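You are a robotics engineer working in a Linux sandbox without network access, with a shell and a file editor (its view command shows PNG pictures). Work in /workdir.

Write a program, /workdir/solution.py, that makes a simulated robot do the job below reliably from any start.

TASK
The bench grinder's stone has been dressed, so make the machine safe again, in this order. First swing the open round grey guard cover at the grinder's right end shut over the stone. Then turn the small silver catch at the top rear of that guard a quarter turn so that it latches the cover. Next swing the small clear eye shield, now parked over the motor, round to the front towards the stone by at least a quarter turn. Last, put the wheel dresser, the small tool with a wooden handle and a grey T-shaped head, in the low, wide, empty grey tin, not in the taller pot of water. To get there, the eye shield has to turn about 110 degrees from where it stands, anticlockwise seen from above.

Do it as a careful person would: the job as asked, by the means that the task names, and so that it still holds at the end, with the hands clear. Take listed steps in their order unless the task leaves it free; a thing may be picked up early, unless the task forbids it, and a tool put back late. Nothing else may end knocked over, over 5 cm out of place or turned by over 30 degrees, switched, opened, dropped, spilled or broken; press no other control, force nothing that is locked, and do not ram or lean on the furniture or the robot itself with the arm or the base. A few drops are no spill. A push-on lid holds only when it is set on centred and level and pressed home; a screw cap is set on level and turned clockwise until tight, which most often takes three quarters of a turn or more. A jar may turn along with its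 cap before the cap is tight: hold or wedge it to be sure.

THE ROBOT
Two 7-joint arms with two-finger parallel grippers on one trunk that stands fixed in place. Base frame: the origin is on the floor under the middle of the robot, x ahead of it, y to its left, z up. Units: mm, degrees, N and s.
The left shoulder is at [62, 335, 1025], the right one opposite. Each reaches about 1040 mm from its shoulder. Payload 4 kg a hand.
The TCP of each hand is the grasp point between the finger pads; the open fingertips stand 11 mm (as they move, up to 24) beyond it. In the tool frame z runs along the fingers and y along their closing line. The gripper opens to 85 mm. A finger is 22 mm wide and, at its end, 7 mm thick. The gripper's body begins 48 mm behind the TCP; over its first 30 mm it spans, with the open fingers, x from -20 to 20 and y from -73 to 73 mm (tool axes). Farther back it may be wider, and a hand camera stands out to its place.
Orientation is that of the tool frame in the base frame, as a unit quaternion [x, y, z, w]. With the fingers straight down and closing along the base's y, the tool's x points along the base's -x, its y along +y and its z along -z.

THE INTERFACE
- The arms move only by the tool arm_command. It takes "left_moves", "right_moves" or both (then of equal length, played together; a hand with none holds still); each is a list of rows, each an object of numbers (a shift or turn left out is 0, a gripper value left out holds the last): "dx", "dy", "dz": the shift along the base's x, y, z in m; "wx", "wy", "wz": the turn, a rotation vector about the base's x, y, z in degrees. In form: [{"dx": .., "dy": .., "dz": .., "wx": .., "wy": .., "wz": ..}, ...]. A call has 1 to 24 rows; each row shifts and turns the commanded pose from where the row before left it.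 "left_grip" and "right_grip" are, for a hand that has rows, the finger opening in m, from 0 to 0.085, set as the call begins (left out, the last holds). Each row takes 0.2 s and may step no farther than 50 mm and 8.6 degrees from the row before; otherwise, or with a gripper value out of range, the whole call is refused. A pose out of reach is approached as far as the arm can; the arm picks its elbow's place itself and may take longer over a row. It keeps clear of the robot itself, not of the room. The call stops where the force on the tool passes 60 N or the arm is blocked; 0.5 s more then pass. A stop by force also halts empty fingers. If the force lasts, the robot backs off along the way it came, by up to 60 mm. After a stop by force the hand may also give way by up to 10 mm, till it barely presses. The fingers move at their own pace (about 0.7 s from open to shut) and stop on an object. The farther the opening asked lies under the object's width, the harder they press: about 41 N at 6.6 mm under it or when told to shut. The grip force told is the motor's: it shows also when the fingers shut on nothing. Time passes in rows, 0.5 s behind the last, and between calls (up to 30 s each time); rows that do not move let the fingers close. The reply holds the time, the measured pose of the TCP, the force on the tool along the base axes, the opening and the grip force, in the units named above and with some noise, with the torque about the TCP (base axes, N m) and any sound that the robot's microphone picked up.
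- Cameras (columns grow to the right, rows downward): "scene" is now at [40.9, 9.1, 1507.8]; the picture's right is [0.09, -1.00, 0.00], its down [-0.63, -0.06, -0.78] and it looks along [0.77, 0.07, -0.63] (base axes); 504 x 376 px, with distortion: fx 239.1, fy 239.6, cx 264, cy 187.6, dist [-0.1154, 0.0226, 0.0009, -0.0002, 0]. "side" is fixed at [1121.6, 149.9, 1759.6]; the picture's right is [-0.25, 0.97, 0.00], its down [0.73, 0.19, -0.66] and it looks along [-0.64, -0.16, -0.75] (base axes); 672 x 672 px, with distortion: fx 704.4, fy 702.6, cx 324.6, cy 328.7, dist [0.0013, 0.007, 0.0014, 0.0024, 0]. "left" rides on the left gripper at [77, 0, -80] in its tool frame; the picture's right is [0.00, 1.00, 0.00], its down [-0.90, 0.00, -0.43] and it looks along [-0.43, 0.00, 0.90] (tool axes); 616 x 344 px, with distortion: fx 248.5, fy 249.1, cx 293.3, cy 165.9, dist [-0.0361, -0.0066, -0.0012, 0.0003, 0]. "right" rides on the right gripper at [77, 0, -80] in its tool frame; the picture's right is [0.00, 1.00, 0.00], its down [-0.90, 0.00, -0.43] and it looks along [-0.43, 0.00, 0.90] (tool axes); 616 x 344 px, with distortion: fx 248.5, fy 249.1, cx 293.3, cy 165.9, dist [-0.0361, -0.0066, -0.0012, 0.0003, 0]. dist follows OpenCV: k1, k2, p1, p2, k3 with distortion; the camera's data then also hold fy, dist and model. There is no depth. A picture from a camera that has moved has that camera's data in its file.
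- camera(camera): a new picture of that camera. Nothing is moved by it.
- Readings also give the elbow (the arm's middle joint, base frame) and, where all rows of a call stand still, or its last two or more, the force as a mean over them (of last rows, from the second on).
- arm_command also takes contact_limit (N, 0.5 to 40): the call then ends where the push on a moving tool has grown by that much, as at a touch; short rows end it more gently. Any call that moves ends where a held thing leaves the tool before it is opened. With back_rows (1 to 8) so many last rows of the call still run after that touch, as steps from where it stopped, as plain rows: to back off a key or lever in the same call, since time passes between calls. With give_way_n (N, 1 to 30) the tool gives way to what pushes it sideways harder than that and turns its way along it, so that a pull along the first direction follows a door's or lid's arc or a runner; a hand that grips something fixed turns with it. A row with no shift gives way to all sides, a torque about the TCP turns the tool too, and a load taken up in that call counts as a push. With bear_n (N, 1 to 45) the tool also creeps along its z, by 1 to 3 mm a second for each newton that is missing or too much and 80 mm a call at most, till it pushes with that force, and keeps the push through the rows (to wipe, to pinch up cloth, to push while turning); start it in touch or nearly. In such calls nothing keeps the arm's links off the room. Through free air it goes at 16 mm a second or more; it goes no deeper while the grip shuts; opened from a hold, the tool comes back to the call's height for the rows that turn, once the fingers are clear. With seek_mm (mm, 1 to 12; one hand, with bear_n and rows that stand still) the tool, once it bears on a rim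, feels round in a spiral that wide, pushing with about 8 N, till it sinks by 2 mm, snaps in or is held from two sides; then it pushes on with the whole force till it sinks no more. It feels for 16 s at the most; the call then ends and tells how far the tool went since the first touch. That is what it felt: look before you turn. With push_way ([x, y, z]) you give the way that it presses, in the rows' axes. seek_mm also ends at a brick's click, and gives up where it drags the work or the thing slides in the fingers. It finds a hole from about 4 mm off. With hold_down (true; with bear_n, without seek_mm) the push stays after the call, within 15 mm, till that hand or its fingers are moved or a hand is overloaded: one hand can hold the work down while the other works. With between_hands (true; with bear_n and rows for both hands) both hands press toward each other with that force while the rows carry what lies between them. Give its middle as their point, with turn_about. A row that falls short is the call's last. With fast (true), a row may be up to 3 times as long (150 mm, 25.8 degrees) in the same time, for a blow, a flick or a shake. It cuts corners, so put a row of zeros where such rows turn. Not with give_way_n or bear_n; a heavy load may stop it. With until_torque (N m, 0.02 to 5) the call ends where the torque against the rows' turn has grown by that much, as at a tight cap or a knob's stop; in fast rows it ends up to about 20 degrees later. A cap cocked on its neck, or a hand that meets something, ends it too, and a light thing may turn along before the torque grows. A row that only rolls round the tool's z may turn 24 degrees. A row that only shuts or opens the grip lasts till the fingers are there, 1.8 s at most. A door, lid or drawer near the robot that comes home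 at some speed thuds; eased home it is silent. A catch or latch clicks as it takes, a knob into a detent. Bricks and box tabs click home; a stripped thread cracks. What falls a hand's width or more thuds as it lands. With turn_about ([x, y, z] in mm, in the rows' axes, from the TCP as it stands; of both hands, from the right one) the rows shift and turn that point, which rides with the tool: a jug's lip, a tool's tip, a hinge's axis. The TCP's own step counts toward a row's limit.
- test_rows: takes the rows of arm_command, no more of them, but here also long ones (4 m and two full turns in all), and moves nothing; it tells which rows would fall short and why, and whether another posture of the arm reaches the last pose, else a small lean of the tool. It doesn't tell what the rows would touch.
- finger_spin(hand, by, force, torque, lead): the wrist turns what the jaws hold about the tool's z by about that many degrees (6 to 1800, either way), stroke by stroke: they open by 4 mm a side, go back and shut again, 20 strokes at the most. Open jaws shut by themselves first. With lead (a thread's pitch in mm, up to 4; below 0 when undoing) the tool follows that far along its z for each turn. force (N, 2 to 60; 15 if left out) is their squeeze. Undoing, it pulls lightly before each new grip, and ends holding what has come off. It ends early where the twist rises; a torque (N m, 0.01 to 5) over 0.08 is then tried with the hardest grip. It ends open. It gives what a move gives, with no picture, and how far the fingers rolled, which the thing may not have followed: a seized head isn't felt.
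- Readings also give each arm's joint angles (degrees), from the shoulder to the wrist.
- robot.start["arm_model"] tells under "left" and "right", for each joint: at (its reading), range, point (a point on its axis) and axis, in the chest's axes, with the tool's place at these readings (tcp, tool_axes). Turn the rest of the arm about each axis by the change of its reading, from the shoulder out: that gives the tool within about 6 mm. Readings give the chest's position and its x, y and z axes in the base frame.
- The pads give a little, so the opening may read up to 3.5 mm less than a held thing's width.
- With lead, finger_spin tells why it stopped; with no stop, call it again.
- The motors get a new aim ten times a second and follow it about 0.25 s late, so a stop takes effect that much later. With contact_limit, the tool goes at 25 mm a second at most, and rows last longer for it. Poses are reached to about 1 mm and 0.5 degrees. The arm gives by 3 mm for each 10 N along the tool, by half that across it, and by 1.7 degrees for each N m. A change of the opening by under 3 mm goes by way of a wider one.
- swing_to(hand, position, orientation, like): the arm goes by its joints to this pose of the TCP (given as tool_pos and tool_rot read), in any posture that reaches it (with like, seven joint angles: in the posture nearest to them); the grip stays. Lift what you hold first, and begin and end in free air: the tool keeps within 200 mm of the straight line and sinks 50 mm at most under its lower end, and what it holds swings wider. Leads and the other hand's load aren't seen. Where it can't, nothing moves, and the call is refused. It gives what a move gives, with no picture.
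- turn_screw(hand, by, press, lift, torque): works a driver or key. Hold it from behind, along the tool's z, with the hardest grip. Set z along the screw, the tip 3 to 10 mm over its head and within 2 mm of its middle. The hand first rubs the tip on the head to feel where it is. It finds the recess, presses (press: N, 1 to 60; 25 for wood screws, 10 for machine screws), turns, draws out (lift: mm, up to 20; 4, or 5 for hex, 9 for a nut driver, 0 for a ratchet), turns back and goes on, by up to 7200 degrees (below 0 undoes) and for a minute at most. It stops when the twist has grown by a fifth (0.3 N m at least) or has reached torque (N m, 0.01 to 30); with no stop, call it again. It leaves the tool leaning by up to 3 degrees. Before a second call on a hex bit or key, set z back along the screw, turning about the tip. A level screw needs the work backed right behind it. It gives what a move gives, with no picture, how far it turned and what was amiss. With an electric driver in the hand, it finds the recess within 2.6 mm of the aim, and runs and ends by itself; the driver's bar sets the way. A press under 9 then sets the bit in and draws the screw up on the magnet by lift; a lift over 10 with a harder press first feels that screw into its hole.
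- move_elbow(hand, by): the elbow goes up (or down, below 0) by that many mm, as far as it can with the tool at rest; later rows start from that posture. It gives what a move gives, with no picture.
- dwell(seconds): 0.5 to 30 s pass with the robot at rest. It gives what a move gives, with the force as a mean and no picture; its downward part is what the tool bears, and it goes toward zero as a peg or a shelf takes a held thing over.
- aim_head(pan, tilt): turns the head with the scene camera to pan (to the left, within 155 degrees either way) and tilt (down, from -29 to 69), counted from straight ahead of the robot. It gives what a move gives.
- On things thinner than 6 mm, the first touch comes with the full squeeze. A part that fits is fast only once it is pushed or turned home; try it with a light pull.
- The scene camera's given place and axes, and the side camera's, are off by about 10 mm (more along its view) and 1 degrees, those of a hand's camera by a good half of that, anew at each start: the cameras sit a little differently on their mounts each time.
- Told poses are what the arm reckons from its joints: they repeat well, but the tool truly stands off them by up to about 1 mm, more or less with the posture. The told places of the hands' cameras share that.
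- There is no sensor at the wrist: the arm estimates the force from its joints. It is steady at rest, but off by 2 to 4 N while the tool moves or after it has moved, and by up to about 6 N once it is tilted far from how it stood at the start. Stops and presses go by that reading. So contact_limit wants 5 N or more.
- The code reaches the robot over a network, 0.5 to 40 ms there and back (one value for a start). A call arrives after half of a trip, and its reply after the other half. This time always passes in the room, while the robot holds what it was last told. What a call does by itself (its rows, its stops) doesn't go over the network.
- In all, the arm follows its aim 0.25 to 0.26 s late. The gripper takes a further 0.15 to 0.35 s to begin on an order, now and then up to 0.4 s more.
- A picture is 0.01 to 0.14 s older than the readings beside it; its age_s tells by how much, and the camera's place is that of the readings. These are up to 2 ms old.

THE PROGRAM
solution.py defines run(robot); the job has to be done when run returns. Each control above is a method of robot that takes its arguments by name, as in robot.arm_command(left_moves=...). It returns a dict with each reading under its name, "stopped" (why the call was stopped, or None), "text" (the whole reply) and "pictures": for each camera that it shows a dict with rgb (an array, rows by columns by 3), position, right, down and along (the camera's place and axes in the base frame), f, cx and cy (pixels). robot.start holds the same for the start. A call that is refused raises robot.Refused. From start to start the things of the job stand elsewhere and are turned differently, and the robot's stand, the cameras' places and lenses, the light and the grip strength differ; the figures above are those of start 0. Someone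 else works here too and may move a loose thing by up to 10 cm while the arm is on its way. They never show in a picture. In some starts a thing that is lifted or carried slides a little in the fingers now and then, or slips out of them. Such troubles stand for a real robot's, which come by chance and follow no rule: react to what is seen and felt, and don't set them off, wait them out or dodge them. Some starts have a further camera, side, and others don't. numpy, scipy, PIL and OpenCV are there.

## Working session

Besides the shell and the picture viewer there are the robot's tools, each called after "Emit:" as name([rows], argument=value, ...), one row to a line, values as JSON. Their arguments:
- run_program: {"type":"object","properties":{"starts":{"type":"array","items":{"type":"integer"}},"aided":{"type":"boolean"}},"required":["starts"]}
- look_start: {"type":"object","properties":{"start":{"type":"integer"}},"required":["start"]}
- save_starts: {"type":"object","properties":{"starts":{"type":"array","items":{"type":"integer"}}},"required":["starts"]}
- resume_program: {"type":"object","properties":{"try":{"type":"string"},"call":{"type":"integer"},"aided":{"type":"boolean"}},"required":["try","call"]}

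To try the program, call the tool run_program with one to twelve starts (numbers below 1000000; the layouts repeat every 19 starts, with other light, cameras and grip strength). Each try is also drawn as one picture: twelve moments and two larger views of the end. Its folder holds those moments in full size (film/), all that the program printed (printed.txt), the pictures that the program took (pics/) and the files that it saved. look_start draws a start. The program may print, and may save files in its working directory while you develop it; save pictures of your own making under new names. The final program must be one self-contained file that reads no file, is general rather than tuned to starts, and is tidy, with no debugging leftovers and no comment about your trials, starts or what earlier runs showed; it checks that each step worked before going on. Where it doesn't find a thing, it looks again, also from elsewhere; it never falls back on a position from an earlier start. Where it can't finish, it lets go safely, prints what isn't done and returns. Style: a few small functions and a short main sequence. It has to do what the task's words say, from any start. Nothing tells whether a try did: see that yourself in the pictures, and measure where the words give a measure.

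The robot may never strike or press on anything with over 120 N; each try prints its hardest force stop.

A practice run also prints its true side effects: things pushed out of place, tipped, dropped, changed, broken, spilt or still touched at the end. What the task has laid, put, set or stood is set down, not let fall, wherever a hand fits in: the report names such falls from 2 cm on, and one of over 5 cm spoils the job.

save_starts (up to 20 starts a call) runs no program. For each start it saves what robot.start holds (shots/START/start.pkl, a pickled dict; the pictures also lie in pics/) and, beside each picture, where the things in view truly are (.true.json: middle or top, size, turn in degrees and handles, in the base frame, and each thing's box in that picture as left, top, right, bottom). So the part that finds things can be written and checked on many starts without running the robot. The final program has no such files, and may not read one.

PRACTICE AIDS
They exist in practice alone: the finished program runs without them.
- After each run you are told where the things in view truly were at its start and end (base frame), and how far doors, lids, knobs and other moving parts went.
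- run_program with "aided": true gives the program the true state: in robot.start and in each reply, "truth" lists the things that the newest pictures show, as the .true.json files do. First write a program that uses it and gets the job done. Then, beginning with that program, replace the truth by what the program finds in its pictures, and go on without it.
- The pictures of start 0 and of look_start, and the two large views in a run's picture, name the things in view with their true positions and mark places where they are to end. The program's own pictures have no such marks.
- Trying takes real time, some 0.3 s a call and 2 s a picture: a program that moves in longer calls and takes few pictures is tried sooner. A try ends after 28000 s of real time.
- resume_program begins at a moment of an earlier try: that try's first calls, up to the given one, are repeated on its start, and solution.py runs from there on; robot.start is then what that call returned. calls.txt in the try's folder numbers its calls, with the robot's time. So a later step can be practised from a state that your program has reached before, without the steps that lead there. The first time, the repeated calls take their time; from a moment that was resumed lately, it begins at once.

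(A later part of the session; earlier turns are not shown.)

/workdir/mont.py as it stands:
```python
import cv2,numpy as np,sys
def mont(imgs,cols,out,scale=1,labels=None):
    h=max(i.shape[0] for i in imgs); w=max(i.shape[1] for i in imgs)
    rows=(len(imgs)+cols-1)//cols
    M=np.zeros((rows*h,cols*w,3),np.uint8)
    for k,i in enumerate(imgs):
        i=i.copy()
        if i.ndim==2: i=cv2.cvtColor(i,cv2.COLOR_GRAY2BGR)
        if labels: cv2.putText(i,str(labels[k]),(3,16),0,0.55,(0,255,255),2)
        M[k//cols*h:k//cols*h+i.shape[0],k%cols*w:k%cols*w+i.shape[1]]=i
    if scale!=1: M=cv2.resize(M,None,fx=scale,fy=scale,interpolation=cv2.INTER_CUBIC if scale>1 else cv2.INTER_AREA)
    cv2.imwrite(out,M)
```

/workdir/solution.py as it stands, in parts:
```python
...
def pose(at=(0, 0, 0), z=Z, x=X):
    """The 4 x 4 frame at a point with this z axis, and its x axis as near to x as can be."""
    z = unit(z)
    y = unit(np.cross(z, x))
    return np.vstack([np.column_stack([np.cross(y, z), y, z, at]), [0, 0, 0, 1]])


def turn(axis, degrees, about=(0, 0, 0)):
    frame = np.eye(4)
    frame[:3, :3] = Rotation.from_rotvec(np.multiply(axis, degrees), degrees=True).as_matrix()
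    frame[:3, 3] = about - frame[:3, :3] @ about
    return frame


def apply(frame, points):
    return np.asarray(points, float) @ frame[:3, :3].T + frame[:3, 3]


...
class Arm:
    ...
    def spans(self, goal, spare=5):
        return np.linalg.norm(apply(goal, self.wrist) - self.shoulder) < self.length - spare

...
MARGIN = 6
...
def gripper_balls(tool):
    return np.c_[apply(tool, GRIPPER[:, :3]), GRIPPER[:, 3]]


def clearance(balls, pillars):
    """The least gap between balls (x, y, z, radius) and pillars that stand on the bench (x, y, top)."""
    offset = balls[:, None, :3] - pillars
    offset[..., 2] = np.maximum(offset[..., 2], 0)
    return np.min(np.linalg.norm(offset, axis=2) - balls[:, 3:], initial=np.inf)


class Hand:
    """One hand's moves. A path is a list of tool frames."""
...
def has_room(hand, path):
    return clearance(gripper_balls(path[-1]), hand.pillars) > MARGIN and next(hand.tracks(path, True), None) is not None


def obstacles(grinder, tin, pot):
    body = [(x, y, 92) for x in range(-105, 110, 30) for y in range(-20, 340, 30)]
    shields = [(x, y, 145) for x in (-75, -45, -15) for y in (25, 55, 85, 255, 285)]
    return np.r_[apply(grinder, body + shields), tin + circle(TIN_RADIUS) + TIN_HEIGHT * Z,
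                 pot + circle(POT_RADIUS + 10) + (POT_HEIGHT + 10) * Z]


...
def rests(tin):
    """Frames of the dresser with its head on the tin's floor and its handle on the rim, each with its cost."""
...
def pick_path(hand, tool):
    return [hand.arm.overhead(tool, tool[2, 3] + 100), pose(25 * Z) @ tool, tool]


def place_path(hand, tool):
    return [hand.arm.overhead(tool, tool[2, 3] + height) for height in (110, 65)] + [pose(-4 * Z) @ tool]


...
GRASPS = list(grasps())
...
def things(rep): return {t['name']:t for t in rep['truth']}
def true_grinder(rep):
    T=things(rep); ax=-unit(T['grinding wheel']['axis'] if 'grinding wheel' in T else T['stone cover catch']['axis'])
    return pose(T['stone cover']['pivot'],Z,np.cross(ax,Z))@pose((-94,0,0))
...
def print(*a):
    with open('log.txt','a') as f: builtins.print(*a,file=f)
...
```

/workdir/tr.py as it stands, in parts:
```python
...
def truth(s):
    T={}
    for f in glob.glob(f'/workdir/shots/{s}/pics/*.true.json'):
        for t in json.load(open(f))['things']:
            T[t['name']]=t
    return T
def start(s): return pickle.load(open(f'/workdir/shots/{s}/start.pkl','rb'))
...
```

```bash
cd /workdir && cat vis.py meas.py tr.py dry.py show.py; ls runs runs/006_start7
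```

```text
import numpy as np,cv2,json,glob,itertools
from scipy.spatial.transform import Rotation as Rot
from scipy.optimize import least_squares
class View:
    def __init__(s,p):
        s.rgb=p['rgb']; s.p0=np.array(p['position'],float)
        s.R0=Rot.from_matrix(np.column_stack([p['right'],p['down'],p['along']])).as_matrix()
        s.K=np.array([[p['f'],0,p['cx']],[0,p['fy'],p['cy']],[0,0,1]]); s.dist=np.array(p['dist'],float); s.mount(np.zeros(6))
    def mount(s,m): s.p=s.p0+s.R0@m[:3]; s.R=s.R0@Rot.from_rotvec(m[3:],degrees=True).as_matrix(); return s
    def project(s,X):
        c=(np.asarray(X,float)-s.p)@s.R; z=np.maximum(c[...,2],1); x=c[...,0]/z;y=c[...,1]/z
        k1,k2,p1,p2,k3=s.dist; r=np.minimum(x*x+y*y,3); g=1+r*(k1+r*(k2+r*k3))
        return np.stack([s.K[0,0]*(x*g+2*p1*x*y+p2*(r+2*x*x))+s.K[0,2],s.K[1,1]*(y*g+p1*(r+2*y*y)+2*p2*x*y)+s.K[1,2]],-1)
    def local(s,uv):
        n=cv2.undistortPointsIter(np.asarray(uv,float).reshape(-1,1,2),s.K,s.dist,None,None,(3,30,1e-6))[:,0]
        d=np.c_[n,np.ones(len(n))]; return d/np.linalg.norm(d,axis=1,keepdims=True)
    def rays(s,uv): return s.local(uv)@s.R.T
def load(f):
    p=json.load(open(f[:-4]+'.json')); p['rgb']=cv2.imread(f)[:,:,::-1].copy(); v=View(p); v.name=f; return v
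def pic(run,n): return load(glob.glob(f'/workdir/runs/{run:03d}_*/pics/{n:03d}_*.png')[0])
def tri(obs):
    A=np.zeros((3,3));b=np.zeros(3)
    for v,uv in obs:
        d=v.rays([uv])[0]; M=np.eye(3)-np.outer(d,d); A+=M;b+=M@v.p
    X=np.linalg.solve(A,b); return X,[round(float(np.linalg.norm(v.project(X)-uv)),1) for v,uv in obs]
def calibrate(V,verbose=True):
    sift=cv2.SIFT_create(contrastThreshold=0.02,enable_precise_upscale=True)
    F=[]
    for v in V:
        k,d=sift.detectAndCompute(cv2.cvtColor(v.rgb,cv2.COLOR_RGB2GRAY),None)
        F.append((v.local([x.pt for x in k]),d))
    I=[];J=[];A=[];B=[]
    for i,j in itertools.combinations(range(len(V)),2):
        if np.linalg.norm(V[i].p0-V[j].p0)<30: continue
        for m,n in cv2.BFMatcher().knnMatch(F[i][1],F[j][1],k=2):
            a,b=F[i][0][m.queryIdx],F[j][0][m.trainIdx]
            if m.distance<.75*n.distance and np.linalg.norm(a-b)>.02: I.append(i);J.append(j);A.append(a);B.append(b)
    I,J,A,B=map(np.array,(I,J,A,B))
    def res(m):
        P=np.array([v.mount(m).p for v in V]);R=np.array([v.R for v in V])
        a=np.einsum('nij,nj->ni',R[I],A);b=np.einsum('nij,nj->ni',R[J],B);t=P[J]-P[I]
        ta,tb=np.cross(t,a),np.cross(t,b)
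        return 250*np.sum(ta*b,1)/np.sqrt(np.sum(ta**2+tb**2,1))
    m=np.zeros(6)
    for gate in (15,4,1.5,.8):
        keep=abs(res(m))<gate
        r=least_squares(lambda m:np.r_[res(m)[keep],.3*m/[6,6,6,.7,.7,.7]],m,loss='soft_l1',f_scale=gate/4); m=r.x
    sd=np.sqrt(np.diag(np.linalg.inv(r.jac.T@r.jac)))*.3
    e=res(m)
    if verbose: print(len(e),keep.sum(),'rms %.2f'%e[keep].std(),np.round(m,2),np.round(sd,2))
    return m
from vis import *
from mont import mont
MR=np.array([-5.92,1.98,8.47,-.1,-.59,-.17]);ML=np.array([-2.22,4.23,2.8,-.14,.41,-.75])
O=np.array([469.2,21.3,975])
def cp(run,n):
    v=pic(run,n); return v.mount(MR if 'right' in v.name else ML)
def crop(v,X,half=35,size=490,lines=(),gain=1):
    c=np.round(v.project(X)).astype(int); x0,y0=c-half; k=size/(2*half)
    M=np.array([[k,0,-k*x0],[0,k,-k*y0]]); im=cv2.warpAffine(v.rgb[:,:,::-1],M,(size,size),flags=cv2.INTER_LANCZOS4)
    im=np.clip(im*float(gain),0,255).astype(np.uint8)
    st=10 if half<60 else 20
    for x in range(-(-x0//st)*st,x0+2*half,st):
        cv2.putText(im,str(x),(int((x-x0)*k)-12,size-4),0,.4,(0,255,0),1)
        for y in range(-(-y0//st)*st,y0+2*half,st): cv2.circle(im,(int((x-x0)*k),int((y-y0)*k)),1,(0,255,0),-1)
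    for y in range(-(-y0//st)*st,y0+2*half,st): cv2.putText(im,str(y),(size-28,int((y-y0)*k)+4),0,.4,(0,255,0),1)
    for L in lines:
        q=(v.project(L)-[x0,y0])*k
        if q.ndim==1: cv2.drawMarker(im,tuple(map(int,q)),(0,0,255),0,8)
        else: cv2.polylines(im,[np.round(q*16).astype(np.int32)],False,(0,0,255),1,cv2.LINE_AA,4)
    return im
def ortho(v,o,a,b,half,size=480,grid=20,gam=.7):
    px=2*half/size
    g=np.arange(size)*px-half; X=o+g[None,:,None]*np.array(a)+g[:,None,None]*np.array(b)
    uv=v.project(X).astype(np.float32); im=cv2.remap(v.rgb[:,:,::-1],uv[...,0],uv[...,1],cv2.INTER_CUBIC)
    im=(255*(im/255)**gam).astype(np.uint8)
    for x in range(-half,half,grid):
        for y in range(-half,half,grid): cv2.circle(im,(int((x+half)/px),int((y+half)/px)),1+2*(x==0==y),(0,255,0),-1)
    return im
import json,glob,pickle,numpy as np,sys
def truth(s):
    T={}
    for f in glob.glob(f'/workdir/shots/{s}/pics/*.true.json'):
        for t in json.load(open(f))['things']:
            T[t['name']]=t
    return T
def start(s): return pickle.load(open(f'/workdir/shots/{s}/start.pkl','rb'))
if __name__=='__main__':
  for s in range(20):
    T=truth(s); d=start(s)
    print(s, d['left_tool_pos'], d['right_tool_pos'], d['chest position'], d['head pan, tilt'], {c:(p['rgb'].shape[:2],p['f']) for c,p in d['pictures'].items()})
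    for n in ['stone cover','stone cover catch','eye shield','wheel dresser','drain tin','grinding wheel']:
        t=dict(T.get(n,{})); t.pop('box',0);t.pop('moves',0)
        print('    ',list(t.values()))
    print('    ',[n for n in T if n not in truth(0)])
import sys,tr,solution
class R: pass
r=R(); s=int(sys.argv[1]); r.start=tr.start(s); r.start['truth']=list(tr.truth(s).values())
solution.run(r)
from mont import *
import glob,sys
f=sorted(x for x in glob.glob(f'runs/{sys.argv[1]}*/pics/*{sys.argv[2]}.png') if '/000_' not in x)
if len(sys.argv)>5: f=f[eval('slice(%s)'%sys.argv[5])]
mont([cv2.imread(x) for x in f],int(sys.argv[3]),'v/a.png',float(sys.argv[4]),[x.split('/')[-1][:-4] for x in f])
runs:
002_start0
003_start0
004_start0
005_start13
005_start2
006_start11
006_start12
006_start13
006_start14
006_start6
006_start7

runs/006_start7:
calls.txt
film
film.png
log.txt
pics
printed.txt
solution.py
truth.jsonl
```

```bash
cd /workdir && cut -c1-220 runs/006_start7/log.txt | awk '{print}' | grep -v "^  [rl] swing" | tail -60; grep -c swing runs/006_start*/log.txt; grep -c refused runs/006_start*/log.txt; grep -E "MOVED|MISSED|LOST" runs/006_start*/log.txt
```

```text
  r move 120.6 [-116.6   70.1  192.7] err 0.7 0.3 F [-0.2, 0.7, -1.3] T [-0.18, -0.15, -0.43] w 0.0 22.0 q [ 38  17  -1  66  16  95 -82]   [-0.0, -0.0, 110.3]
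  look right [([206.0, -534.0, 869.0], -113.0, 0, [860.0, 878.0]), ([704.0, -582.0, 891.0], -40.0, 0, [860.0, 922.0])]
  r move 121.8 [-120.5   55.3  234.1] err 0.4 0.2 F [0.9, -0.1, -1.7] T [-0.06, 0.04, -0.34] w 0.0 21.5 q [ 39  12  -1  66  16  96 -83]   [-0.0, -0.0, 110.3]
  test left hand would fall short: row 2 (row 2: the arm would meet the other arm; short by 15.0 mm and 3.0 degrees; no clear posture reaches the last pose from here; it does with the tool turned by [-1.0, 11.0, -10.0] d
  test left hand would fall short: row 2 (row 2: the arm would meet the other arm; short by 15.0 mm and 3.0 degrees; no clear posture reaches the last pose from here; it does with the tool turned by [-1.0, 11.0, -10.0] d
  test left hand would fall short: row 2 (row 2: the arm would meet the other arm; short by 15.0 mm and 3.0 degrees; no clear posture reaches the last pose from here; it does with the tool turned by [-1.0, 11.0, -10.0] d
  test left hand would fall short: row 2 (row 2: the arm would meet the other arm; short by 15.0 mm and 3.0 degrees; no clear posture reaches the last pose from here; it does with the tool turned by [-1.0, 11.0, -10.0] d
  test left hand would fall short: row 2 (row 2: the arm would meet the other arm; short by 24.0 mm and 5.0 degrees; no clear posture reaches the last pose from here; it does with the tool turned by [-1.0, 11.0, -10.0] d
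  test left hand would fall short: row 2 (row 2: the arm would meet the other arm; short by 15.0 mm and 3.0 degrees; no clear posture reaches the last pose from here; it does with the tool turned by [-1.0, 11.0, -10.0] d
  test left hand would fall short: row 2 (row 2: the arm would meet the other arm; short by 15.0 mm and 3.0 degrees; no clear posture reaches the last pose from here; it does with the tool turned by [-1.0, 11.0, -10.0] d
  test left hand would fall short: row 2 (row 2: the arm would meet the other arm; short by 24.0 mm and 5.0 degrees; no clear posture reaches the last pose from here; it does with the tool turned by [-1.0, 11.0, -10.0] d
  test left hand would fall short: row 2 (row 2: the arm would meet the other arm; short by 9.0 mm and 2.0 degrees; no clear posture reaches the last pose from here; it does with the tool turned by [-11.0, 5.0, -9.0] deg
  test left hand would fall short: row 2 (row 2: the arm would meet the robot's body; short by 17.0 mm and 3.0 degrees; no clear posture reaches the last pose from here; it does with the tool turned by [-11.0, 5.0, -9.0]
  test left hand would fall short: row 2 (row 2: the arm would meet the other arm; short by 9.0 mm and 2.0 degrees; no clear posture reaches the last pose from here; it does with the tool turned by [-11.0, 5.0, -9.0] deg
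  test left hand would fall short: row 2 (row 2: the arm would meet the other arm; short by 9.0 mm and 2.0 degrees; no clear posture reaches the last pose from here; it does with the tool turned by [-11.0, 5.0, -9.0] deg
  test left hand would fall short: row 2 (row 2: the arm would meet the other arm; short by 9.0 mm and 2.0 degrees; no clear posture reaches the last pose from here; it does with the tool turned by [-11.0, 5.0, -9.0] deg
  test left hand would fall short: row 2 (row 2: the arm would meet the other arm; short by 9.0 mm and 2.0 degrees; no clear posture reaches the last pose from here; it does with the tool turned by [-11.0, 5.0, -9.0] deg
  test left hand would fall short: row 2 (row 2: the arm would meet the robot's body; short by 12.0 mm and 2.0 degrees; no clear posture reaches the last pose from here; it does with the tool turned by [-11.0, 5.0, -9.0]
  test left hand would fall short: row 2 (row 2: the arm would meet the other arm; short by 9.0 mm and 2.0 degrees; no clear posture reaches the last pose from here; it does with the tool turned by [-11.0, 5.0, -9.0] deg
  l grip 238.4 [-145.3 -198.1  234.4]  F [-0.1, -3.2, 0.5] T [0.29, 0.16, -0.2] w 85.1 0.0 q [  20   20  -64   93 -148  -19  156]   [-0.0, -0.0, 110.3]
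  l move 239.3 [-134.9 -204.1  186.3] err 0.3 0.1 F [-0.6, -3.9, 1.1] T [0.3, -0.07, 0.02] w 85.1 0.1 q [  26   24  -59   93 -140  -20  150]   [-0.0, -0.0, 110.3]
  look left [([206.0, -534.0, 869.0], -113.0, 0, [860.0, 878.0]), ([704.0, -582.0, 891.0], -40.0, 0, [860.0, 922.0])]
  l move 240.3 [-173.1 -265.1  186.8] err 1.9 0.2 F [-0.7, -4.7, 1.2] T [0.41, 0.03, 0.09] w 85.1 0.2 q [  56   18  -38   94 -121  -27  130]   [-0.0, -0.0, 110.3]
  look left [([206.0, -534.0, 869.0], -113.0, 0, [860.0, 878.0]), ([704.0, -582.0, 891.0], -40.0, 0, [860.0, 922.0])]
  l move 241.4 [-184.  -260.   233.8] err 0.5 0.1 F [-0.6, -2.5, -0.3] T [0.17, -0.04, -0.23] w 85.1 0.0 q [  52   13  -40   94 -123  -26  132]   [-0.0, -0.0, 110.3]
  r grip 256.3 [ 198.  -177.3  234.6]  F [-0.4, -1.5, -2.6] T [-0.14, -0.22, -0.12] w 84.9 0.2 q [-16  -4  -1  93  16  53 -15]   [-0.0, -0.0, 110.3]
  r move 257.2 [ 212.9 -171.   185.3] err 0.5 0.0 F [-0.1, 0.6, -0.2] T [-0.37, 0.29, -0.27] w 84.9 0.1 q [-16   2  -1  93  15  53 -14]   [-0.0, -0.0, 110.3]
  look right [([206.0, -534.0, 869.0], -113.0, 0, [860.0, 878.0]), ([704.0, -582.0, 891.0], -40.0, 0, [860.0, 922.0])]
  r move 258.4 [ 237.2 -240.6  186. ] err 0.4 0.1 F [0.9, -0.3, -2.6] T [-0.13, 0.14, -0.36] w 84.9 0.0 q [-29   2  10  93 -17  54  17]   [-0.0, -0.0, 110.3]
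  look right [([206.0, -534.0, 869.0], -113.0, 0, [860.0, 878.0]), ([704.0, -582.0, 891.0], -40.0, 0, [860.0, 922.0])]
grasp right 0.0 z [   0.    0. -100.] x [-1.  0.  0.] rest x [-75.1 -43.4 -49.8] [ 50.  -86.6   0. ]
  r move 259.6 [ 221.3 -244.9  233.9] err 0.4 0.1 F [0.1, -1.1, -3.2] T [-0.12, -0.04, -0.16] w 84.9 0.1 q [-29  -4  10  93 -16  54  17]   [-0.0, -0.0, 110.3]
  refused [-29.   -3.7  10.3  93.3 -16.5  53.8  17.3] [-68.7 -42.8   0.  120.2 -16.6  53.5 139.5]
  r move 263.4 [  16.1 -398.   234.4] err 0.7 0.3 F [1.6, 0.0, -0.7] T [-0.21, 0.28, -0.37] w 84.9 0.0 q [-25 -44   3 120  24  56  91]   [-0.0, -0.0, 110.3]
reach dresser 0 right
  r grip 264.1 [  16.6 -397.9  234.6]  F [2.5, 0.5, -2.9] T [-0.46, 0.12, -0.52] w 84.9 0.1 q [-25 -44   3 120  24  56  91]   [-0.0, -0.0, 110.3]
  r move 265.9 [  33.5 -401.1   10.7] err 1.5 0.2 F [0.1, 0.2, -1.1] T [-0.24, 0.08, -0.22] w 84.9 0.1 q [-14 -18  29 136  18  40  98]   [-0.0, -0.0, 110.3]
  look right [([206.0, -534.0, 869.0], -113.0, 0, [860.0, 878.0]), ([704.0, -582.0, 891.0], -40.0, 0, [860.0, 922.0])]
  r grip 267.2 [  33.9 -401.1   11.2]  F [1.1, -1.0, -0.6] T [-0.02, 0.2, -0.31] w 40.0 0.0 q [-14 -18  28 135  18  41  98]   [-0.0, -0.0, 110.3]
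  r move 268.4 [   1.2 -396.6  -63.9] err 0.3 0.3 F [1.0, 0.3, -0.7] T [0.01, -0.01, -0.17] w 40.0 0.2 q [ -9   4  47 133  -4  45 126]   [-0.0, -0.0, 110.3]
  look right [([206.0, -534.0, 869.0], -113.0, 0, [860.0, 878.0]), ([704.0, -582.0, 891.0], -40.0, 0, [860.0, 922.0])]
  r move 270.0 [   1.2 -397.2  -88.9] err 0.8 0.4 F [-0.8, 0.8, -1.2] T [-0.18, -0.08, -0.18] w 40.0 0.1 q [-12   8  46 136 -10  39 133]   [-0.0, -0.0, 110.3]
  r grip 271.3 [   1.2 -397.3  -88.7]  F [0.4, 0.6, 0.2] T [-0.12, 0.06, -0.12] w 17.7 26.7 q [-12   8  46 136 -10  39 133]   [-0.0, -0.0, 110.3]
  look right [([206.0, -534.0, 869.0], -113.0, 0, [860.0, 878.0]), ([704.0, -582.0, 891.0], -40.0, 0, [860.0, 922.0])]
  r move 272.8 [  35.  -400.4   11.7] err 0.8 0.2 F [-0.9, 1.7, -2.7] T [-0.53, -0.17, -0.22] w 17.7 27.0 q [-16 -18  27 135  17  40  99]   [-0.0, -0.0, 110.3]
  look right [([232.0, -565.0, 972.0], -115.0, 22, [945.0, 999.0]), ([704.0, -582.0, 891.0], -40.0, 0, [860.0, 922.0])]
  r move 274.6 [  15.7 -398.5  234.7] err 1.2 0.2 F [-0.5, 0.7, -5.2] T [-0.66, -0.19, -0.35] w 17.7 27.1 q [-25 -44   3 120  24  57  91]   [-0.0, -0.0, 110.3]
reach tin 0 right
  r move 280.3 [400.  -70.1  59.8] err 0.3 0.2 F [0.8, -0.9, -3.0] T [-0.09, 0.14, -0.03] w 17.7 26.7 q [-32  40   1  61 -34  60  77]   [-0.0, -0.0, 110.3]
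  look right [([723.0, -581.0, 1012.0], -146.0, 36, [962.0, 1063.0]), ([704.0, -582.0, 891.0], -40.0, 0, [860.0, 922.0])]
  r move 281.6 [399.3 -70.   15.7] err 0.7 0.1 F [-2.4, -1.0, -2.4] T [0.13, -0.07, -0.1] w 17.7 26.8 q [-32  44   1  61 -33  60  76]   [-0.0, -0.0, 110.3]
  look right [([721.0, -581.0, 968.0], -148.0, 33, [920.0, 1016.0]), ([704.0, -582.0, 891.0], -40.0, 0, [860.0, 922.0])]
  r move 286.9 [395.4 -71.1 -43.5] err 10.7 0.4 F [0.4, -0.9, -0.6] T [0.17, -0.02, 0.02] w 17.7 26.4 q [-31  49   1  60 -32  59  76] stopped in row 23 (right hand): the force on the tool changed by as much as was asked;
  look right [([713.0, -579.0, 907.0], -150.0, 30, [864.0, 950.0]), ([700.0, -585.0, 891.0], -42.0, 0, [860.0, 922.0])]
  r grip 288.0 [395.4 -72.1 -43.4]  F [-0.8, -1.0, -1.4] T [0.02, -0.03, -0.11] w 35.6 0.1 q [-31  49   1  60 -32  59  76]   [-0.0, -0.0, 110.3]
  r move 289.8 [399.2 -70.9  60.7] err 1.3 0.2 F [-0.7, -2.2, -2.7] T [0.15, -0.06, 0.03] w 35.6 0.1 q [-33  40  -1  61 -32  59  76]   [-0.0, -0.0, 110.3]
  r grip 291.1 [399.2 -70.9  60.6]  F [-1.7, -0.5, -1.8] T [-0.07, -0.08, -0.11] w 85.1 0.1 q [-33  40  -1  61 -32  59  76]   [-0.0, -0.0, 110.3]
  look right [([713.0, -579.0, 907.0], -150.0, 30, [864.0, 950.0]), ([700.0, -586.0, 891.0], -42.0, 0, [860.0, 922.0])]
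  r move 292.7 [376.8 -81.6 233.5] err 1.8 0.4 F [-1.1, -2.7, -2.3] T [0.16, 0.03, 0.07] w 85.1 0.0 q [-36  26  -3  61 -35  60  77]   [-0.0, -0.0, 110.3]
  look scene [([713.0, -579.0, 907.0], -150.0, 30, [864.0, 950.0]), ([700.0, -586.0, 891.0], -42.0, 0, [860.0, 922.0])]
runs/006_start11/log.txt:14
runs/006_start12/log.txt:16
runs/006_start13/log.txt:13
runs/006_start14/log.txt:15
runs/006_start6/log.txt:15
runs/006_start7/log.txt:32
runs/006_start11/log.txt:2
runs/006_start12/log.txt:1
runs/006_start13/log.txt:1
runs/006_start14/log.txt:1
runs/006_start6/log.txt:2
runs/006_start7/log.txt:2
runs/006_start12/log.txt:MOVED
```

```bash
cd /workdir && cat mont.py; ls runs/006_start11/pics | grep png | tr '\n' ' '; python show.py 006_start11 '' 3 1.0 0,12
```

```text
import cv2,numpy as np,sys
def mont(imgs,cols,out,scale=1,labels=None):
    h=max(i.shape[0] for i in imgs); w=max(i.shape[1] for i in imgs)
    rows=(len(imgs)+cols-1)//cols
    M=np.zeros((rows*h,cols*w,3),np.uint8)
    for k,i in enumerate(imgs):
        i=i.copy()
        if i.ndim==2: i=cv2.cvtColor(i,cv2.COLOR_GRAY2BGR)
        if labels: cv2.putText(i,str(labels[k]),(3,16),0,0.55,(0,255,255),2)
        M[k//cols*h:k//cols*h+i.shape[0],k%cols*w:k%cols*w+i.shape[1]]=i
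    if scale!=1: M=cv2.resize(M,None,fx=scale,fy=scale,interpolation=cv2.INTER_CUBIC if scale>1 else cv2.INTER_AREA)
    cv2.imwrite(out,M)
000_left.png 000_right.png 000_scene.png 000_side.png 007_right.png 011_right.png 018_left.png 026_right.png 032_right.png 069_right.png 076_right.png 078_right.png 085_right.png 087_right.png 094_right.png 097_right.png 101_right.png 103_right.png 112_right.png 114_right.png 117_right.png 121_right.png 125_scene.png 
```

View /workdir/v/a.png

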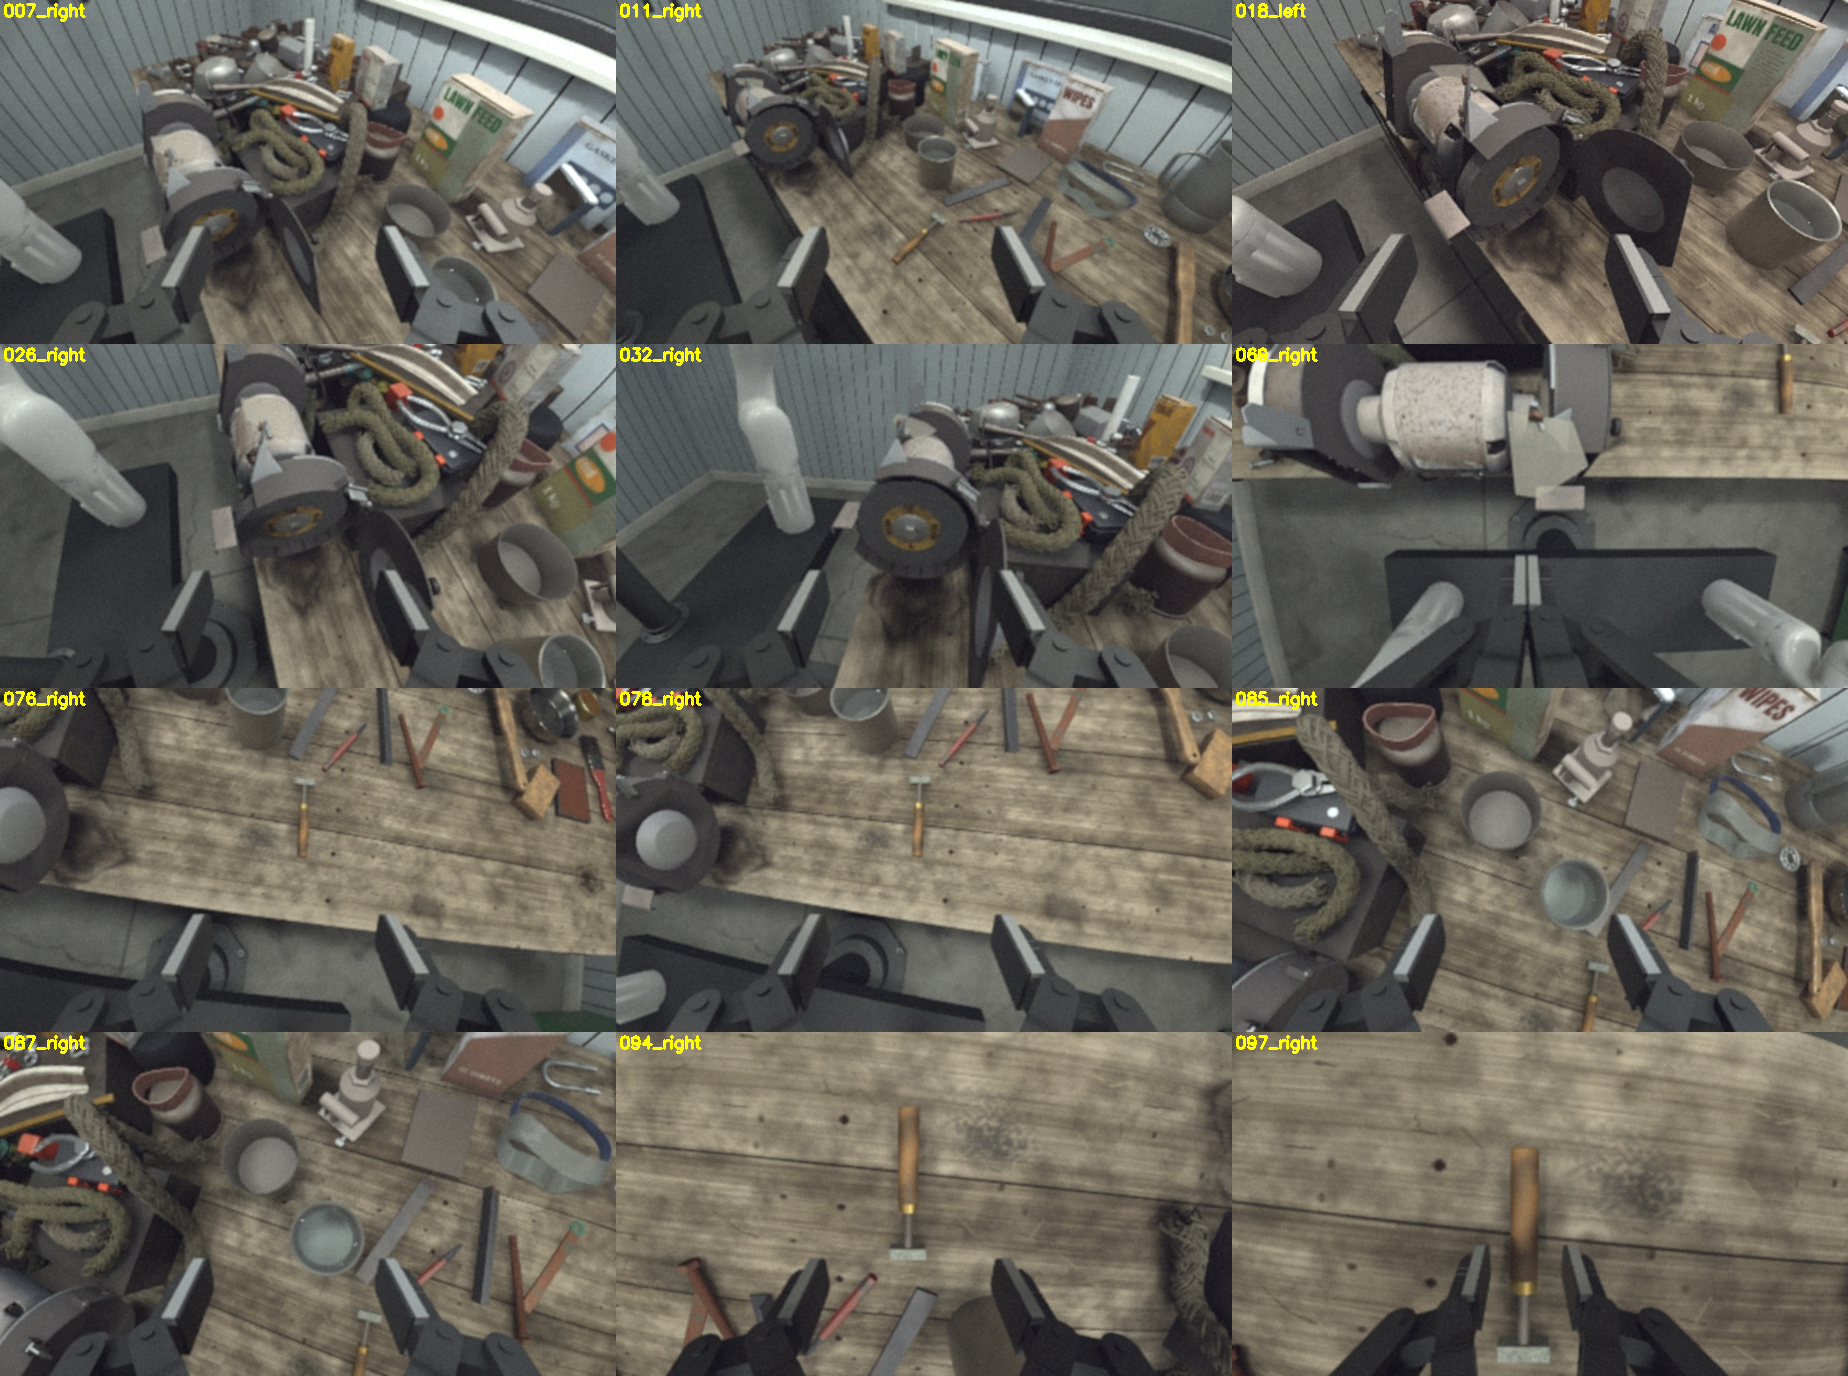

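```bash
cd /workdir && python show.py 006_start11 'right' 3 1.0 11,17
```

```text
(no output)
```

View /workdir/v/a.png

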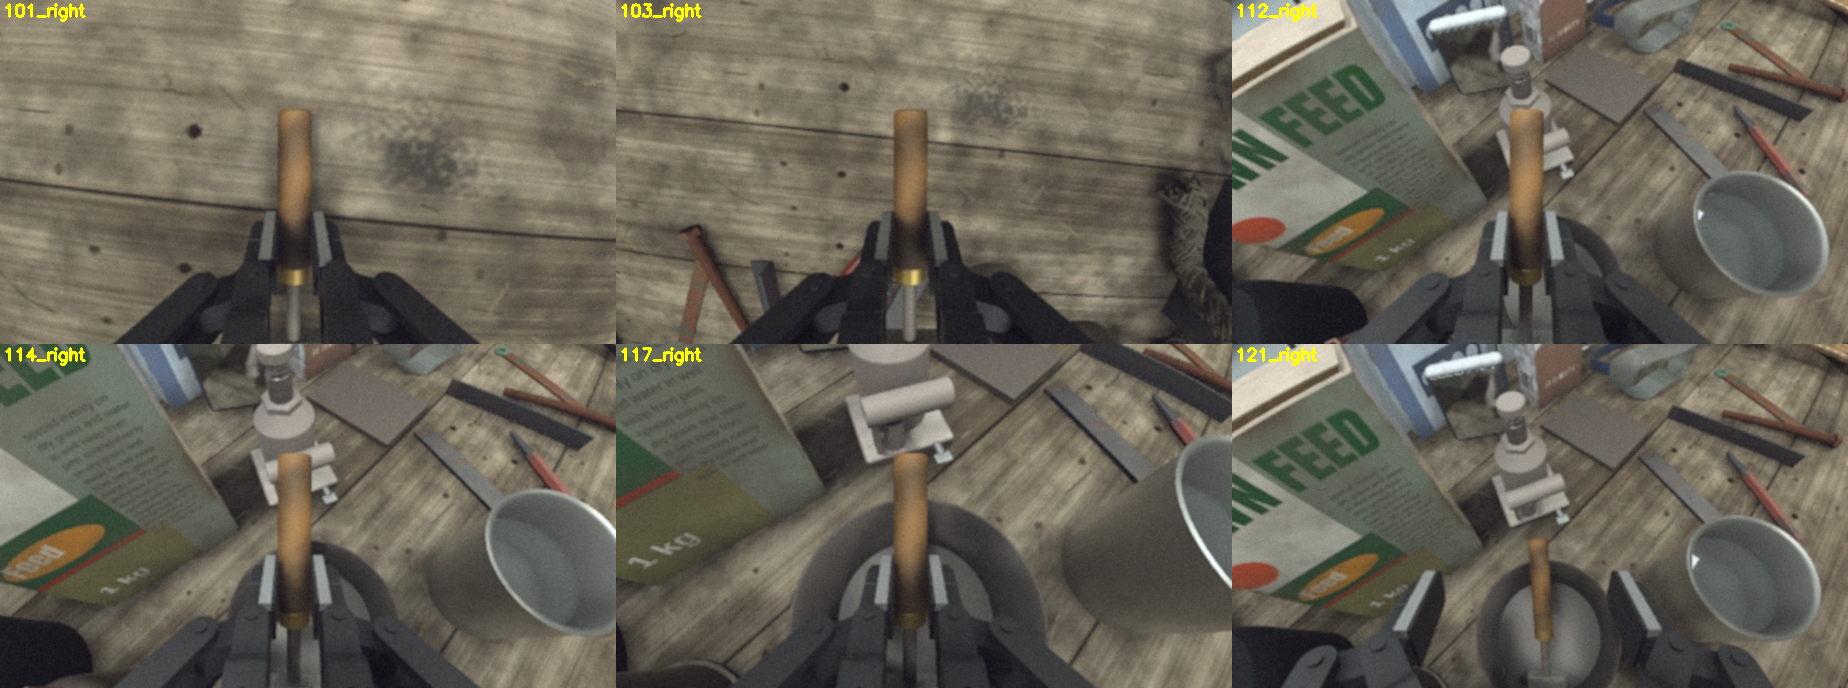

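```bash
cd /workdir && cat > dbg13.py <<'E'
import sys,tr,collections
from solution import *
import builtins; print=builtins.print
class R: pass
r=R(); s=int(sys.argv[1]); r.start=tr.start(s); r.start['truth']=list(tr.truth(s).values())
G=true_grinder(r.start); T=things(r.start)
hands=[Hand(r,s,None) for s in('right','left')]
d=T['wheel dresser'];t=T['drain tin']
D=pose(d['centre'])@turn(Z,d['yaw']);tin=np.r_[t['centre'][:2],860]
pot=apply(G,(266,-252,-115))
print(G[:3,3],d['centre'],d['yaw'],tin,pot,[ (h.arm.shoulder,h.arm.length,h.arm.wrist) for h in hands])
for h in hands:
    h.pillars=obstacles(G,tin,pot)
    for k,(a,g) in enumerate(GRASPS):
        pk=has_room(h,pick_path(h,D@g))
        sp=[rest for b,rest in rests(tin) if h.arm.spans(rest@g,10)]
        cl=[rest for rest in sp if clearance(gripper_balls(place_path(h,rest@g)[-1]),h.pillars)>MARGIN]
        ok=[rest for rest in cl[:12] if has_room(h,place_path(h,rest@g))]
        if sp: print(h.side,g[:3,2]*100,g[0,0]>0,'pick',h.arm.spans(D@g),pk,'spans',len(sp),'clear',len(cl),'ok',len(ok))
Gi=np.linalg.inv(G)
for n,t in T.items(): print(n,apply(Gi,t['centre']) if 'centre' in t else '',t.get('size'))
E
python dbg13.py 13
```

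```text
[569. 221. 975.] [631.0, -325.0, 869.0] 45.0 [903. 121. 860.] [835. -31. 860.] [(array([  63.3, -334.3, 1025. ]), np.float64(735.2085194229958), array([  -0.2,   -0.1, -309.5])), (array([  65.6,  329.7, 1025. ]), np.float64(735.2475515500716), array([  -0.1,    0.1, -309.5]))]
right [-17.4 -13.7 -97.5] False pick True True spans 6 clear 0 ok 0
right [-17.4  13.7 -97.5] False pick True True spans 6 clear 0 ok 0
right [-34.2   0.  -94. ] False pick True True spans 20 clear 0 ok 0
right [-50.    0.  -86.6] False pick True True spans 48 clear 3 ok 0
right [-17.4 -13.7 -97.5] True pick True True spans 6 clear 0 ok 0
right [-17.4  13.7 -97.5] True pick True True spans 6 clear 0 ok 0
right [-34.2   0.  -94. ] True pick True True spans 20 clear 0 ok 0
right [-50.    0.  -86.6] True pick True True spans 48 clear 0 ok 0
left [ 17.4   0.  -98.5] False pick False False spans 20 clear 0 ok 0
left [ 17.4 -13.7 -97.5] False pick False False spans 17 clear 0 ok 0
left [ 17.4  13.7 -97.5] False pick False False spans 16 clear 0 ok 0
left [   0.    0. -100.] False pick False False spans 42 clear 0 ok 0
left [  0.  -13.9 -99. ] False pick False False spans 46 clear 1 ok 1
left [  0.   13.9 -99. ] False pick False False spans 46 clear 1 ok 0
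left [-17.4   0.  -98.5] False pick False False spans 80 clear 29 ok 9
left [-17.4 -13.7 -97.5] False pick False False spans 83 clear 19 ok 8
left [-17.4  13.7 -97.5] False pick False False spans 81 clear 19 ok 9
left [-34.2   0.  -94. ] False pick False False spans 92 clear 13 ok 5
left [-50.    0.  -86.6] False pick False False spans 105 clear 7 ok 0
left [ 17.4   0.  -98.5] True pick False False spans 20 clear 0 ok 0
left [ 17.4 -13.7 -97.5] True pick False False spans 16 clear 0 ok 0
left [ 17.4  13.7 -97.5] True pick False False spans 16 clear 0 ok 0
left [   0.    0. -100.] True pick False False spans 42 clear 0 ok 0
left [  0.  -13.9 -99. ] True pick False False spans 46 clear 1 ok 1
left [  0.   13.9 -99. ] True pick False False spans 46 clear 1 ok 0
left [-17.4   0.  -98.5] True pick False False spans 80 clear 29 ok 9
left [-17.4 -13.7 -97.5] True pick False False spans 83 clear 19 ok 8
left [-17.4  13.7 -97.5] True pick False False spans 80 clear 18 ok 10
left [-34.2   0.  -94. ] True pick False False spans 91 clear 10 ok 4
left [-50.    0.  -86.6] True pick False False spans 105 clear 0 ok 0
stone cover [ 91. -89.   0.] None
stone cover catch [64. -7. 79.] None
eye shield [ -6.  93. 112.] None
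wheel dresser [  62. -546. -106.] [142.0, 36.0, 18.0]
drain tin [ 334. -100.  -84.] [124.0, 121.0, 62.0]
tool rest [-90.  40.  -9.] None
tool rest wing nut [-77.  63. -33.] None
grinding wheel [ 0. 26.  0.] None
grinder switch [-63. 151. -78.] None
wire wheel [  1. 273.   0.] None
wire wheel cover catch [ 55. 312.  77.] None
wire wheel cover [  9. 309.   3.] None
```

```bash
cd /workdir && cat runs/006_start11/pics/094_right.json; echo; head -c 1500 runs/006_start11/calls.txt; echo; python - <<'E'
import json
L=[json.loads(l) for l in open('runs/006_start11/truth.jsonl')]
print(len(L)); print(L[-1]); print(L[12])
E
python - <<'E'
import tr
d=tr.start(3); print(d.keys()); print({k:(v if k!='rgb' else v.shape) for k,v in d['pictures']['left'].items()})
for s in range(0,20,2):
    d=tr.start(s); print(s,{c:(p['rgb'].shape[:2],round(p['f']),p.get('model'),p.get('dist',[0])[0]) for c,p in d['pictures'].items() if c!='left'})
E
```

```text
{"position": [481.4, -290.4, 1078.0], "right": [-0.1048, 0.9945, -0.0019], "down": [0.9496, 0.1007, 0.2969], "along": [0.2954, 0.0293, -0.9549], "f": 248.5, "cx": 293.3, "cy": 165.9, "fy": 249.1, "dist": [-0.0361, -0.0066, -0.0012, 0.0003, 0], "model": "radial", "age_s": 0.037}
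1 7.6 s swing_to
2 12.3 s swing_to
3 12.3 s test_rows
4 13.0 s arm_command
5 13.0 s camera
6 16.6 s swing_to
7 16.6 s test_rows
8 17.3 s arm_command
9 17.3 s camera
10 24.2 s swing_to
11 31.4 s swing_to
12 31.4 s test_rows
13 32.5 s arm_command
14 32.5 s camera
15 33.7 s arm_command
16 40.8 s swing_to
17 46.2 s swing_to
18 46.2 s test_rows
19 47.1 s arm_command
20 47.1 s camera
21 48.1 s arm_command
22 51.0 s swing_to
23 51.1 s test_rows
24 52.4 s arm_command
25 52.4 s camera
26 53.8 s arm_command
27 55.8 s swing_to
28 55.8 s test_rows
29 58.0 s arm_command
30 63.3 s arm_command
31 65.7 s arm_command
32 66.6 s arm_command
33 68.3 s arm_command
34 68.3 s test_rows
35 78.2 s arm_command
36 79.3 s arm_command
37 79.3 s test_rows
38 80.6 s arm_command
39 81.9 s arm_command
40 83.4 s arm_command
41 84.5 s arm_command
42 88.3 s arm_command
43 89.2 s arm_command
44 90.7 s arm_command
45 92.8 s arm_command
46 103.5 s swing_to
47 103.6 s test_rows
48 104.7 s arm_command
49 105.6 s arm_command
50 108.5 s arm_command
51 113.8 s arm_command
52 115.5 s arm_command
53 115.5 s camera
54 116.4 s arm_command
55 119.8 s swing_to
56 119.9 s test_rows
57 121.6 s arm_command
58 122.6 s arm_command
59 122.7 s camera
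60 124.4 s arm_command
61 124.4 s camera
62 125.4 s arm_command
63 128.4 s swing_to
64 128.4 s test_rows
65 129.2 s arm_command
66 130.2 s arm_command
67 130.2 s camera
68 131.3 s arm_command
69 131.3 s camera
70 132.6 s arm_command
71 141.3 s swing_to
72 141.3 s test_rows
73 142.0 s a
19
['scene', {'stone cover': {'name': 'stone cover', 'centre': [425.0, 67.0, 975.0], 'handles': [[400.0, 60.0, 1047.0]], 'moves': 'turns', 'axis': [0.0, 0.0, 1.0], 'pivot': [513.0, 71.0, 975.0], 'now': -0.0, 'shut_open': [0.0, 85.0]}, 'stone cover catch': {'name': 'stone cover catch', 'centre': [474.0, 64.0, 1052.0], 'handles': [[474.0, 60.0, 1054.0]], 'moves': 'turns', 'axis': [0.0, -1.0, 0.0], 'pivot': [477.0, 70.0, 1058.0], 'now': -0.0, 'shut_open': [0.0, 90.0]}, 'eye shield': {'name': 'eye shield', 'centre': [375.0, 129.0, 1087.0], 'handles': [[353.0, 113.0, 1089.0]], 'moves': 'turns', 'axis': [0.0, 0.0, 1.0], 'pivot': [406.0, 134.0, 1088.0], 'now': 111.0, 'shut_open': [0.0, 125.0]}, 'wheel dresser': {'name': 'wheel dresser', 'centre': [785.0, -53.0, 907.0], 'size': [142.0, 36.0, 18.0], 'yaw': 135.0, 'tilt': 30, 'foot_top_z': [864.0, 950.0]}, 'drain tin': {'name': 'drain tin', 'centre': [773.0, -46.0, 891.0], 'size': [124.0, 121.0, 62.0], 'yaw': -90.0, 'tilt': 0, 'foot_top_z': [860.0, 922.0]}}]
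['right', {'stone cover': {'name': 'stone cover', 'centre': [425.0, 67.0, 975.0], 'handles': [[400.0, 60.0, 1047.0]], 'moves': 'turns', 'axis': [0.0, 0.0, 1.0], 'pivot': [513.0, 71.0, 975.0], 'now': -0.0, 'shut_open': [0.0, 85.0]}, 'stone cover catch': {'name': 'stone cover catch', 'centre': [474.0, 64.0, 1052.0], 'handles': [[474.0, 60.0, 1054.0]], 'moves': 'turns', 'axis': [0.0, -1.0, 0.0], 'pivot': [477.0, 70.0, 1058.0], 'now': -0.0, 'shut_open': [0.0, 90.0]}, 'eye shield': {'name': 'eye shield', 'centre': [375.0, 129.0, 1087.0], 'handles': [[353.0, 113.0, 1089.0]], 'moves': 'turns', 'axis': [0.0, 0.0, 1.0], 'pivot': [406.0, 134.0, 1088.0], 'now': 111.0, 'shut_open': [0.0, 125.0]}, 'wheel dresser': {'name': 'wheel dresser', 'centre': [528.0, -287.0, 869.0], 'size': [142.0, 36.0, 18.0], 'yaw': 6.0, 'tilt': 0, 'foot_top_z': [860.0, 878.0]}, 'drain tin': {'name': 'drain tin', 'centre': [773.0, -46.0, 891.0], 'size': [124.0, 121.0, 62.0], 'yaw': -90.0, 'tilt': 0, 'foot_top_z': [860.0, 922.0]}, 'quench pot': {'name': 'quench pot', 'centre': [685.0, -180.0, 910.0], 'size': [95.0, 93.0, 100.0], 'yaw': -90.0, 'tilt': 0, 'foot_top_z': [860.0, 960.0]}}]
dict_keys(['stopped', 'text', 'time', 'left_tool_pos', 'left_tool_rot', 'left_force', 'left_torque', 'left_gripper_width', 'left_grasp_force', 'left_joint angles', 'left_elbow', 'right_tool_pos', 'right_tool_rot', 'right_force', 'right_torque', 'right_gripper_width', 'right_grasp_force', 'right_joint angles', 'right_elbow', 'chest position', 'chest axes', 'head pan, tilt', 'pictures', 'arm_model'])
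{'position': array([ 251.7,  182.1, 1290.1]), 'right': array([-7.e-04,  1.e+00,  6.e-04]), 'down': array([9.031e-01, 4.000e-04, 4.293e-01]), 'along': array([ 4.294e-01,  9.000e-04, -9.031e-01]), 'f': 248.5, 'cx': 293.3, 'cy': 165.9, 'fy': 249.1, 'dist': array([-0.0361, -0.0066, -0.0012,  0.0003,  0.    ]), 'model': 'radial', 'age_s': 0.024, 'rgb': (344, 616, 3)}
0 {'scene': ((376, 504), 239, 'radial', np.float64(-0.1154)), 'right': ((344, 616), 248, 'radial', np.float64(-0.0361)), 'side': ((672, 672), 704, 'radial', np.float64(0.0013))}
2 {'scene': ((376, 504), 270, 'radial', np.float64(-0.1154)), 'right': ((344, 616), 248, 'radial', np.float64(-0.0361)), 'side': ((672, 672), 649, 'radial', np.float64(0.0013))}
4 {'scene': ((376, 504), 234, 'radial', np.float64(-0.1154)), 'right': ((344, 616), 248, 'radial', np.float64(-0.0361)), 'side': ((672, 672), 633, 'radial', np.float64(0.0013))}
6 {'scene': ((376, 504), 274, 'radial', np.float64(-0.1154)), 'right': ((344, 616), 248, 'radial', np.float64(-0.0361)), 'side': ((672, 672), 621, 'radial', np.float64(0.0013))}
8 {'scene': ((376, 504), 251, 'radial', np.float64(-0.1154)), 'right': ((344, 616), 248, 'radial', np.float64(-0.0361)), 'side': ((672, 672), 673, 'radial', np.float64(0.0013))}
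10 {'scene': ((376, 504), 295, 'radial', np.float64(-0.1154)), 'right': ((344, 616), 248, 'radial', np.float64(-0.0361)), 'side': ((672, 672), 656, 'radial', np.float64(0.0013))}
12 {'scene': ((376, 504), 261, 'radial', np.float64(-0.1154)), 'right': ((344, 616), 248, 'radial', np.float64(-0.0361)), 'side': ((672, 672), 772, 'radial', np.float64(0.0013))}
14 {'scene': ((376, 504), 301, 'radial', np.float64(-0.1154)), 'right': ((344, 616), 248, 'radial', np.float64(-0.0361)), 'side': ((672, 672), 639, 'radial', np.float64(0.0013))}
16 {'scene': ((376, 504), 251, 'radial', np.float64(-0.1154)), 'right': ((344, 616), 248, 'radial', np.float64(-0.0361)), 'side': ((672, 672), 586, 'radial', np.float64(0.0013))}
18 {'scene': ((376, 504), 305, 'radial', np.float64(-0.1154)), 'right': ((344, 616), 248, 'radial', np.float64(-0.0361)), 'side': ((672, 672), 713, 'radial', np.float64(0.0013))}
```

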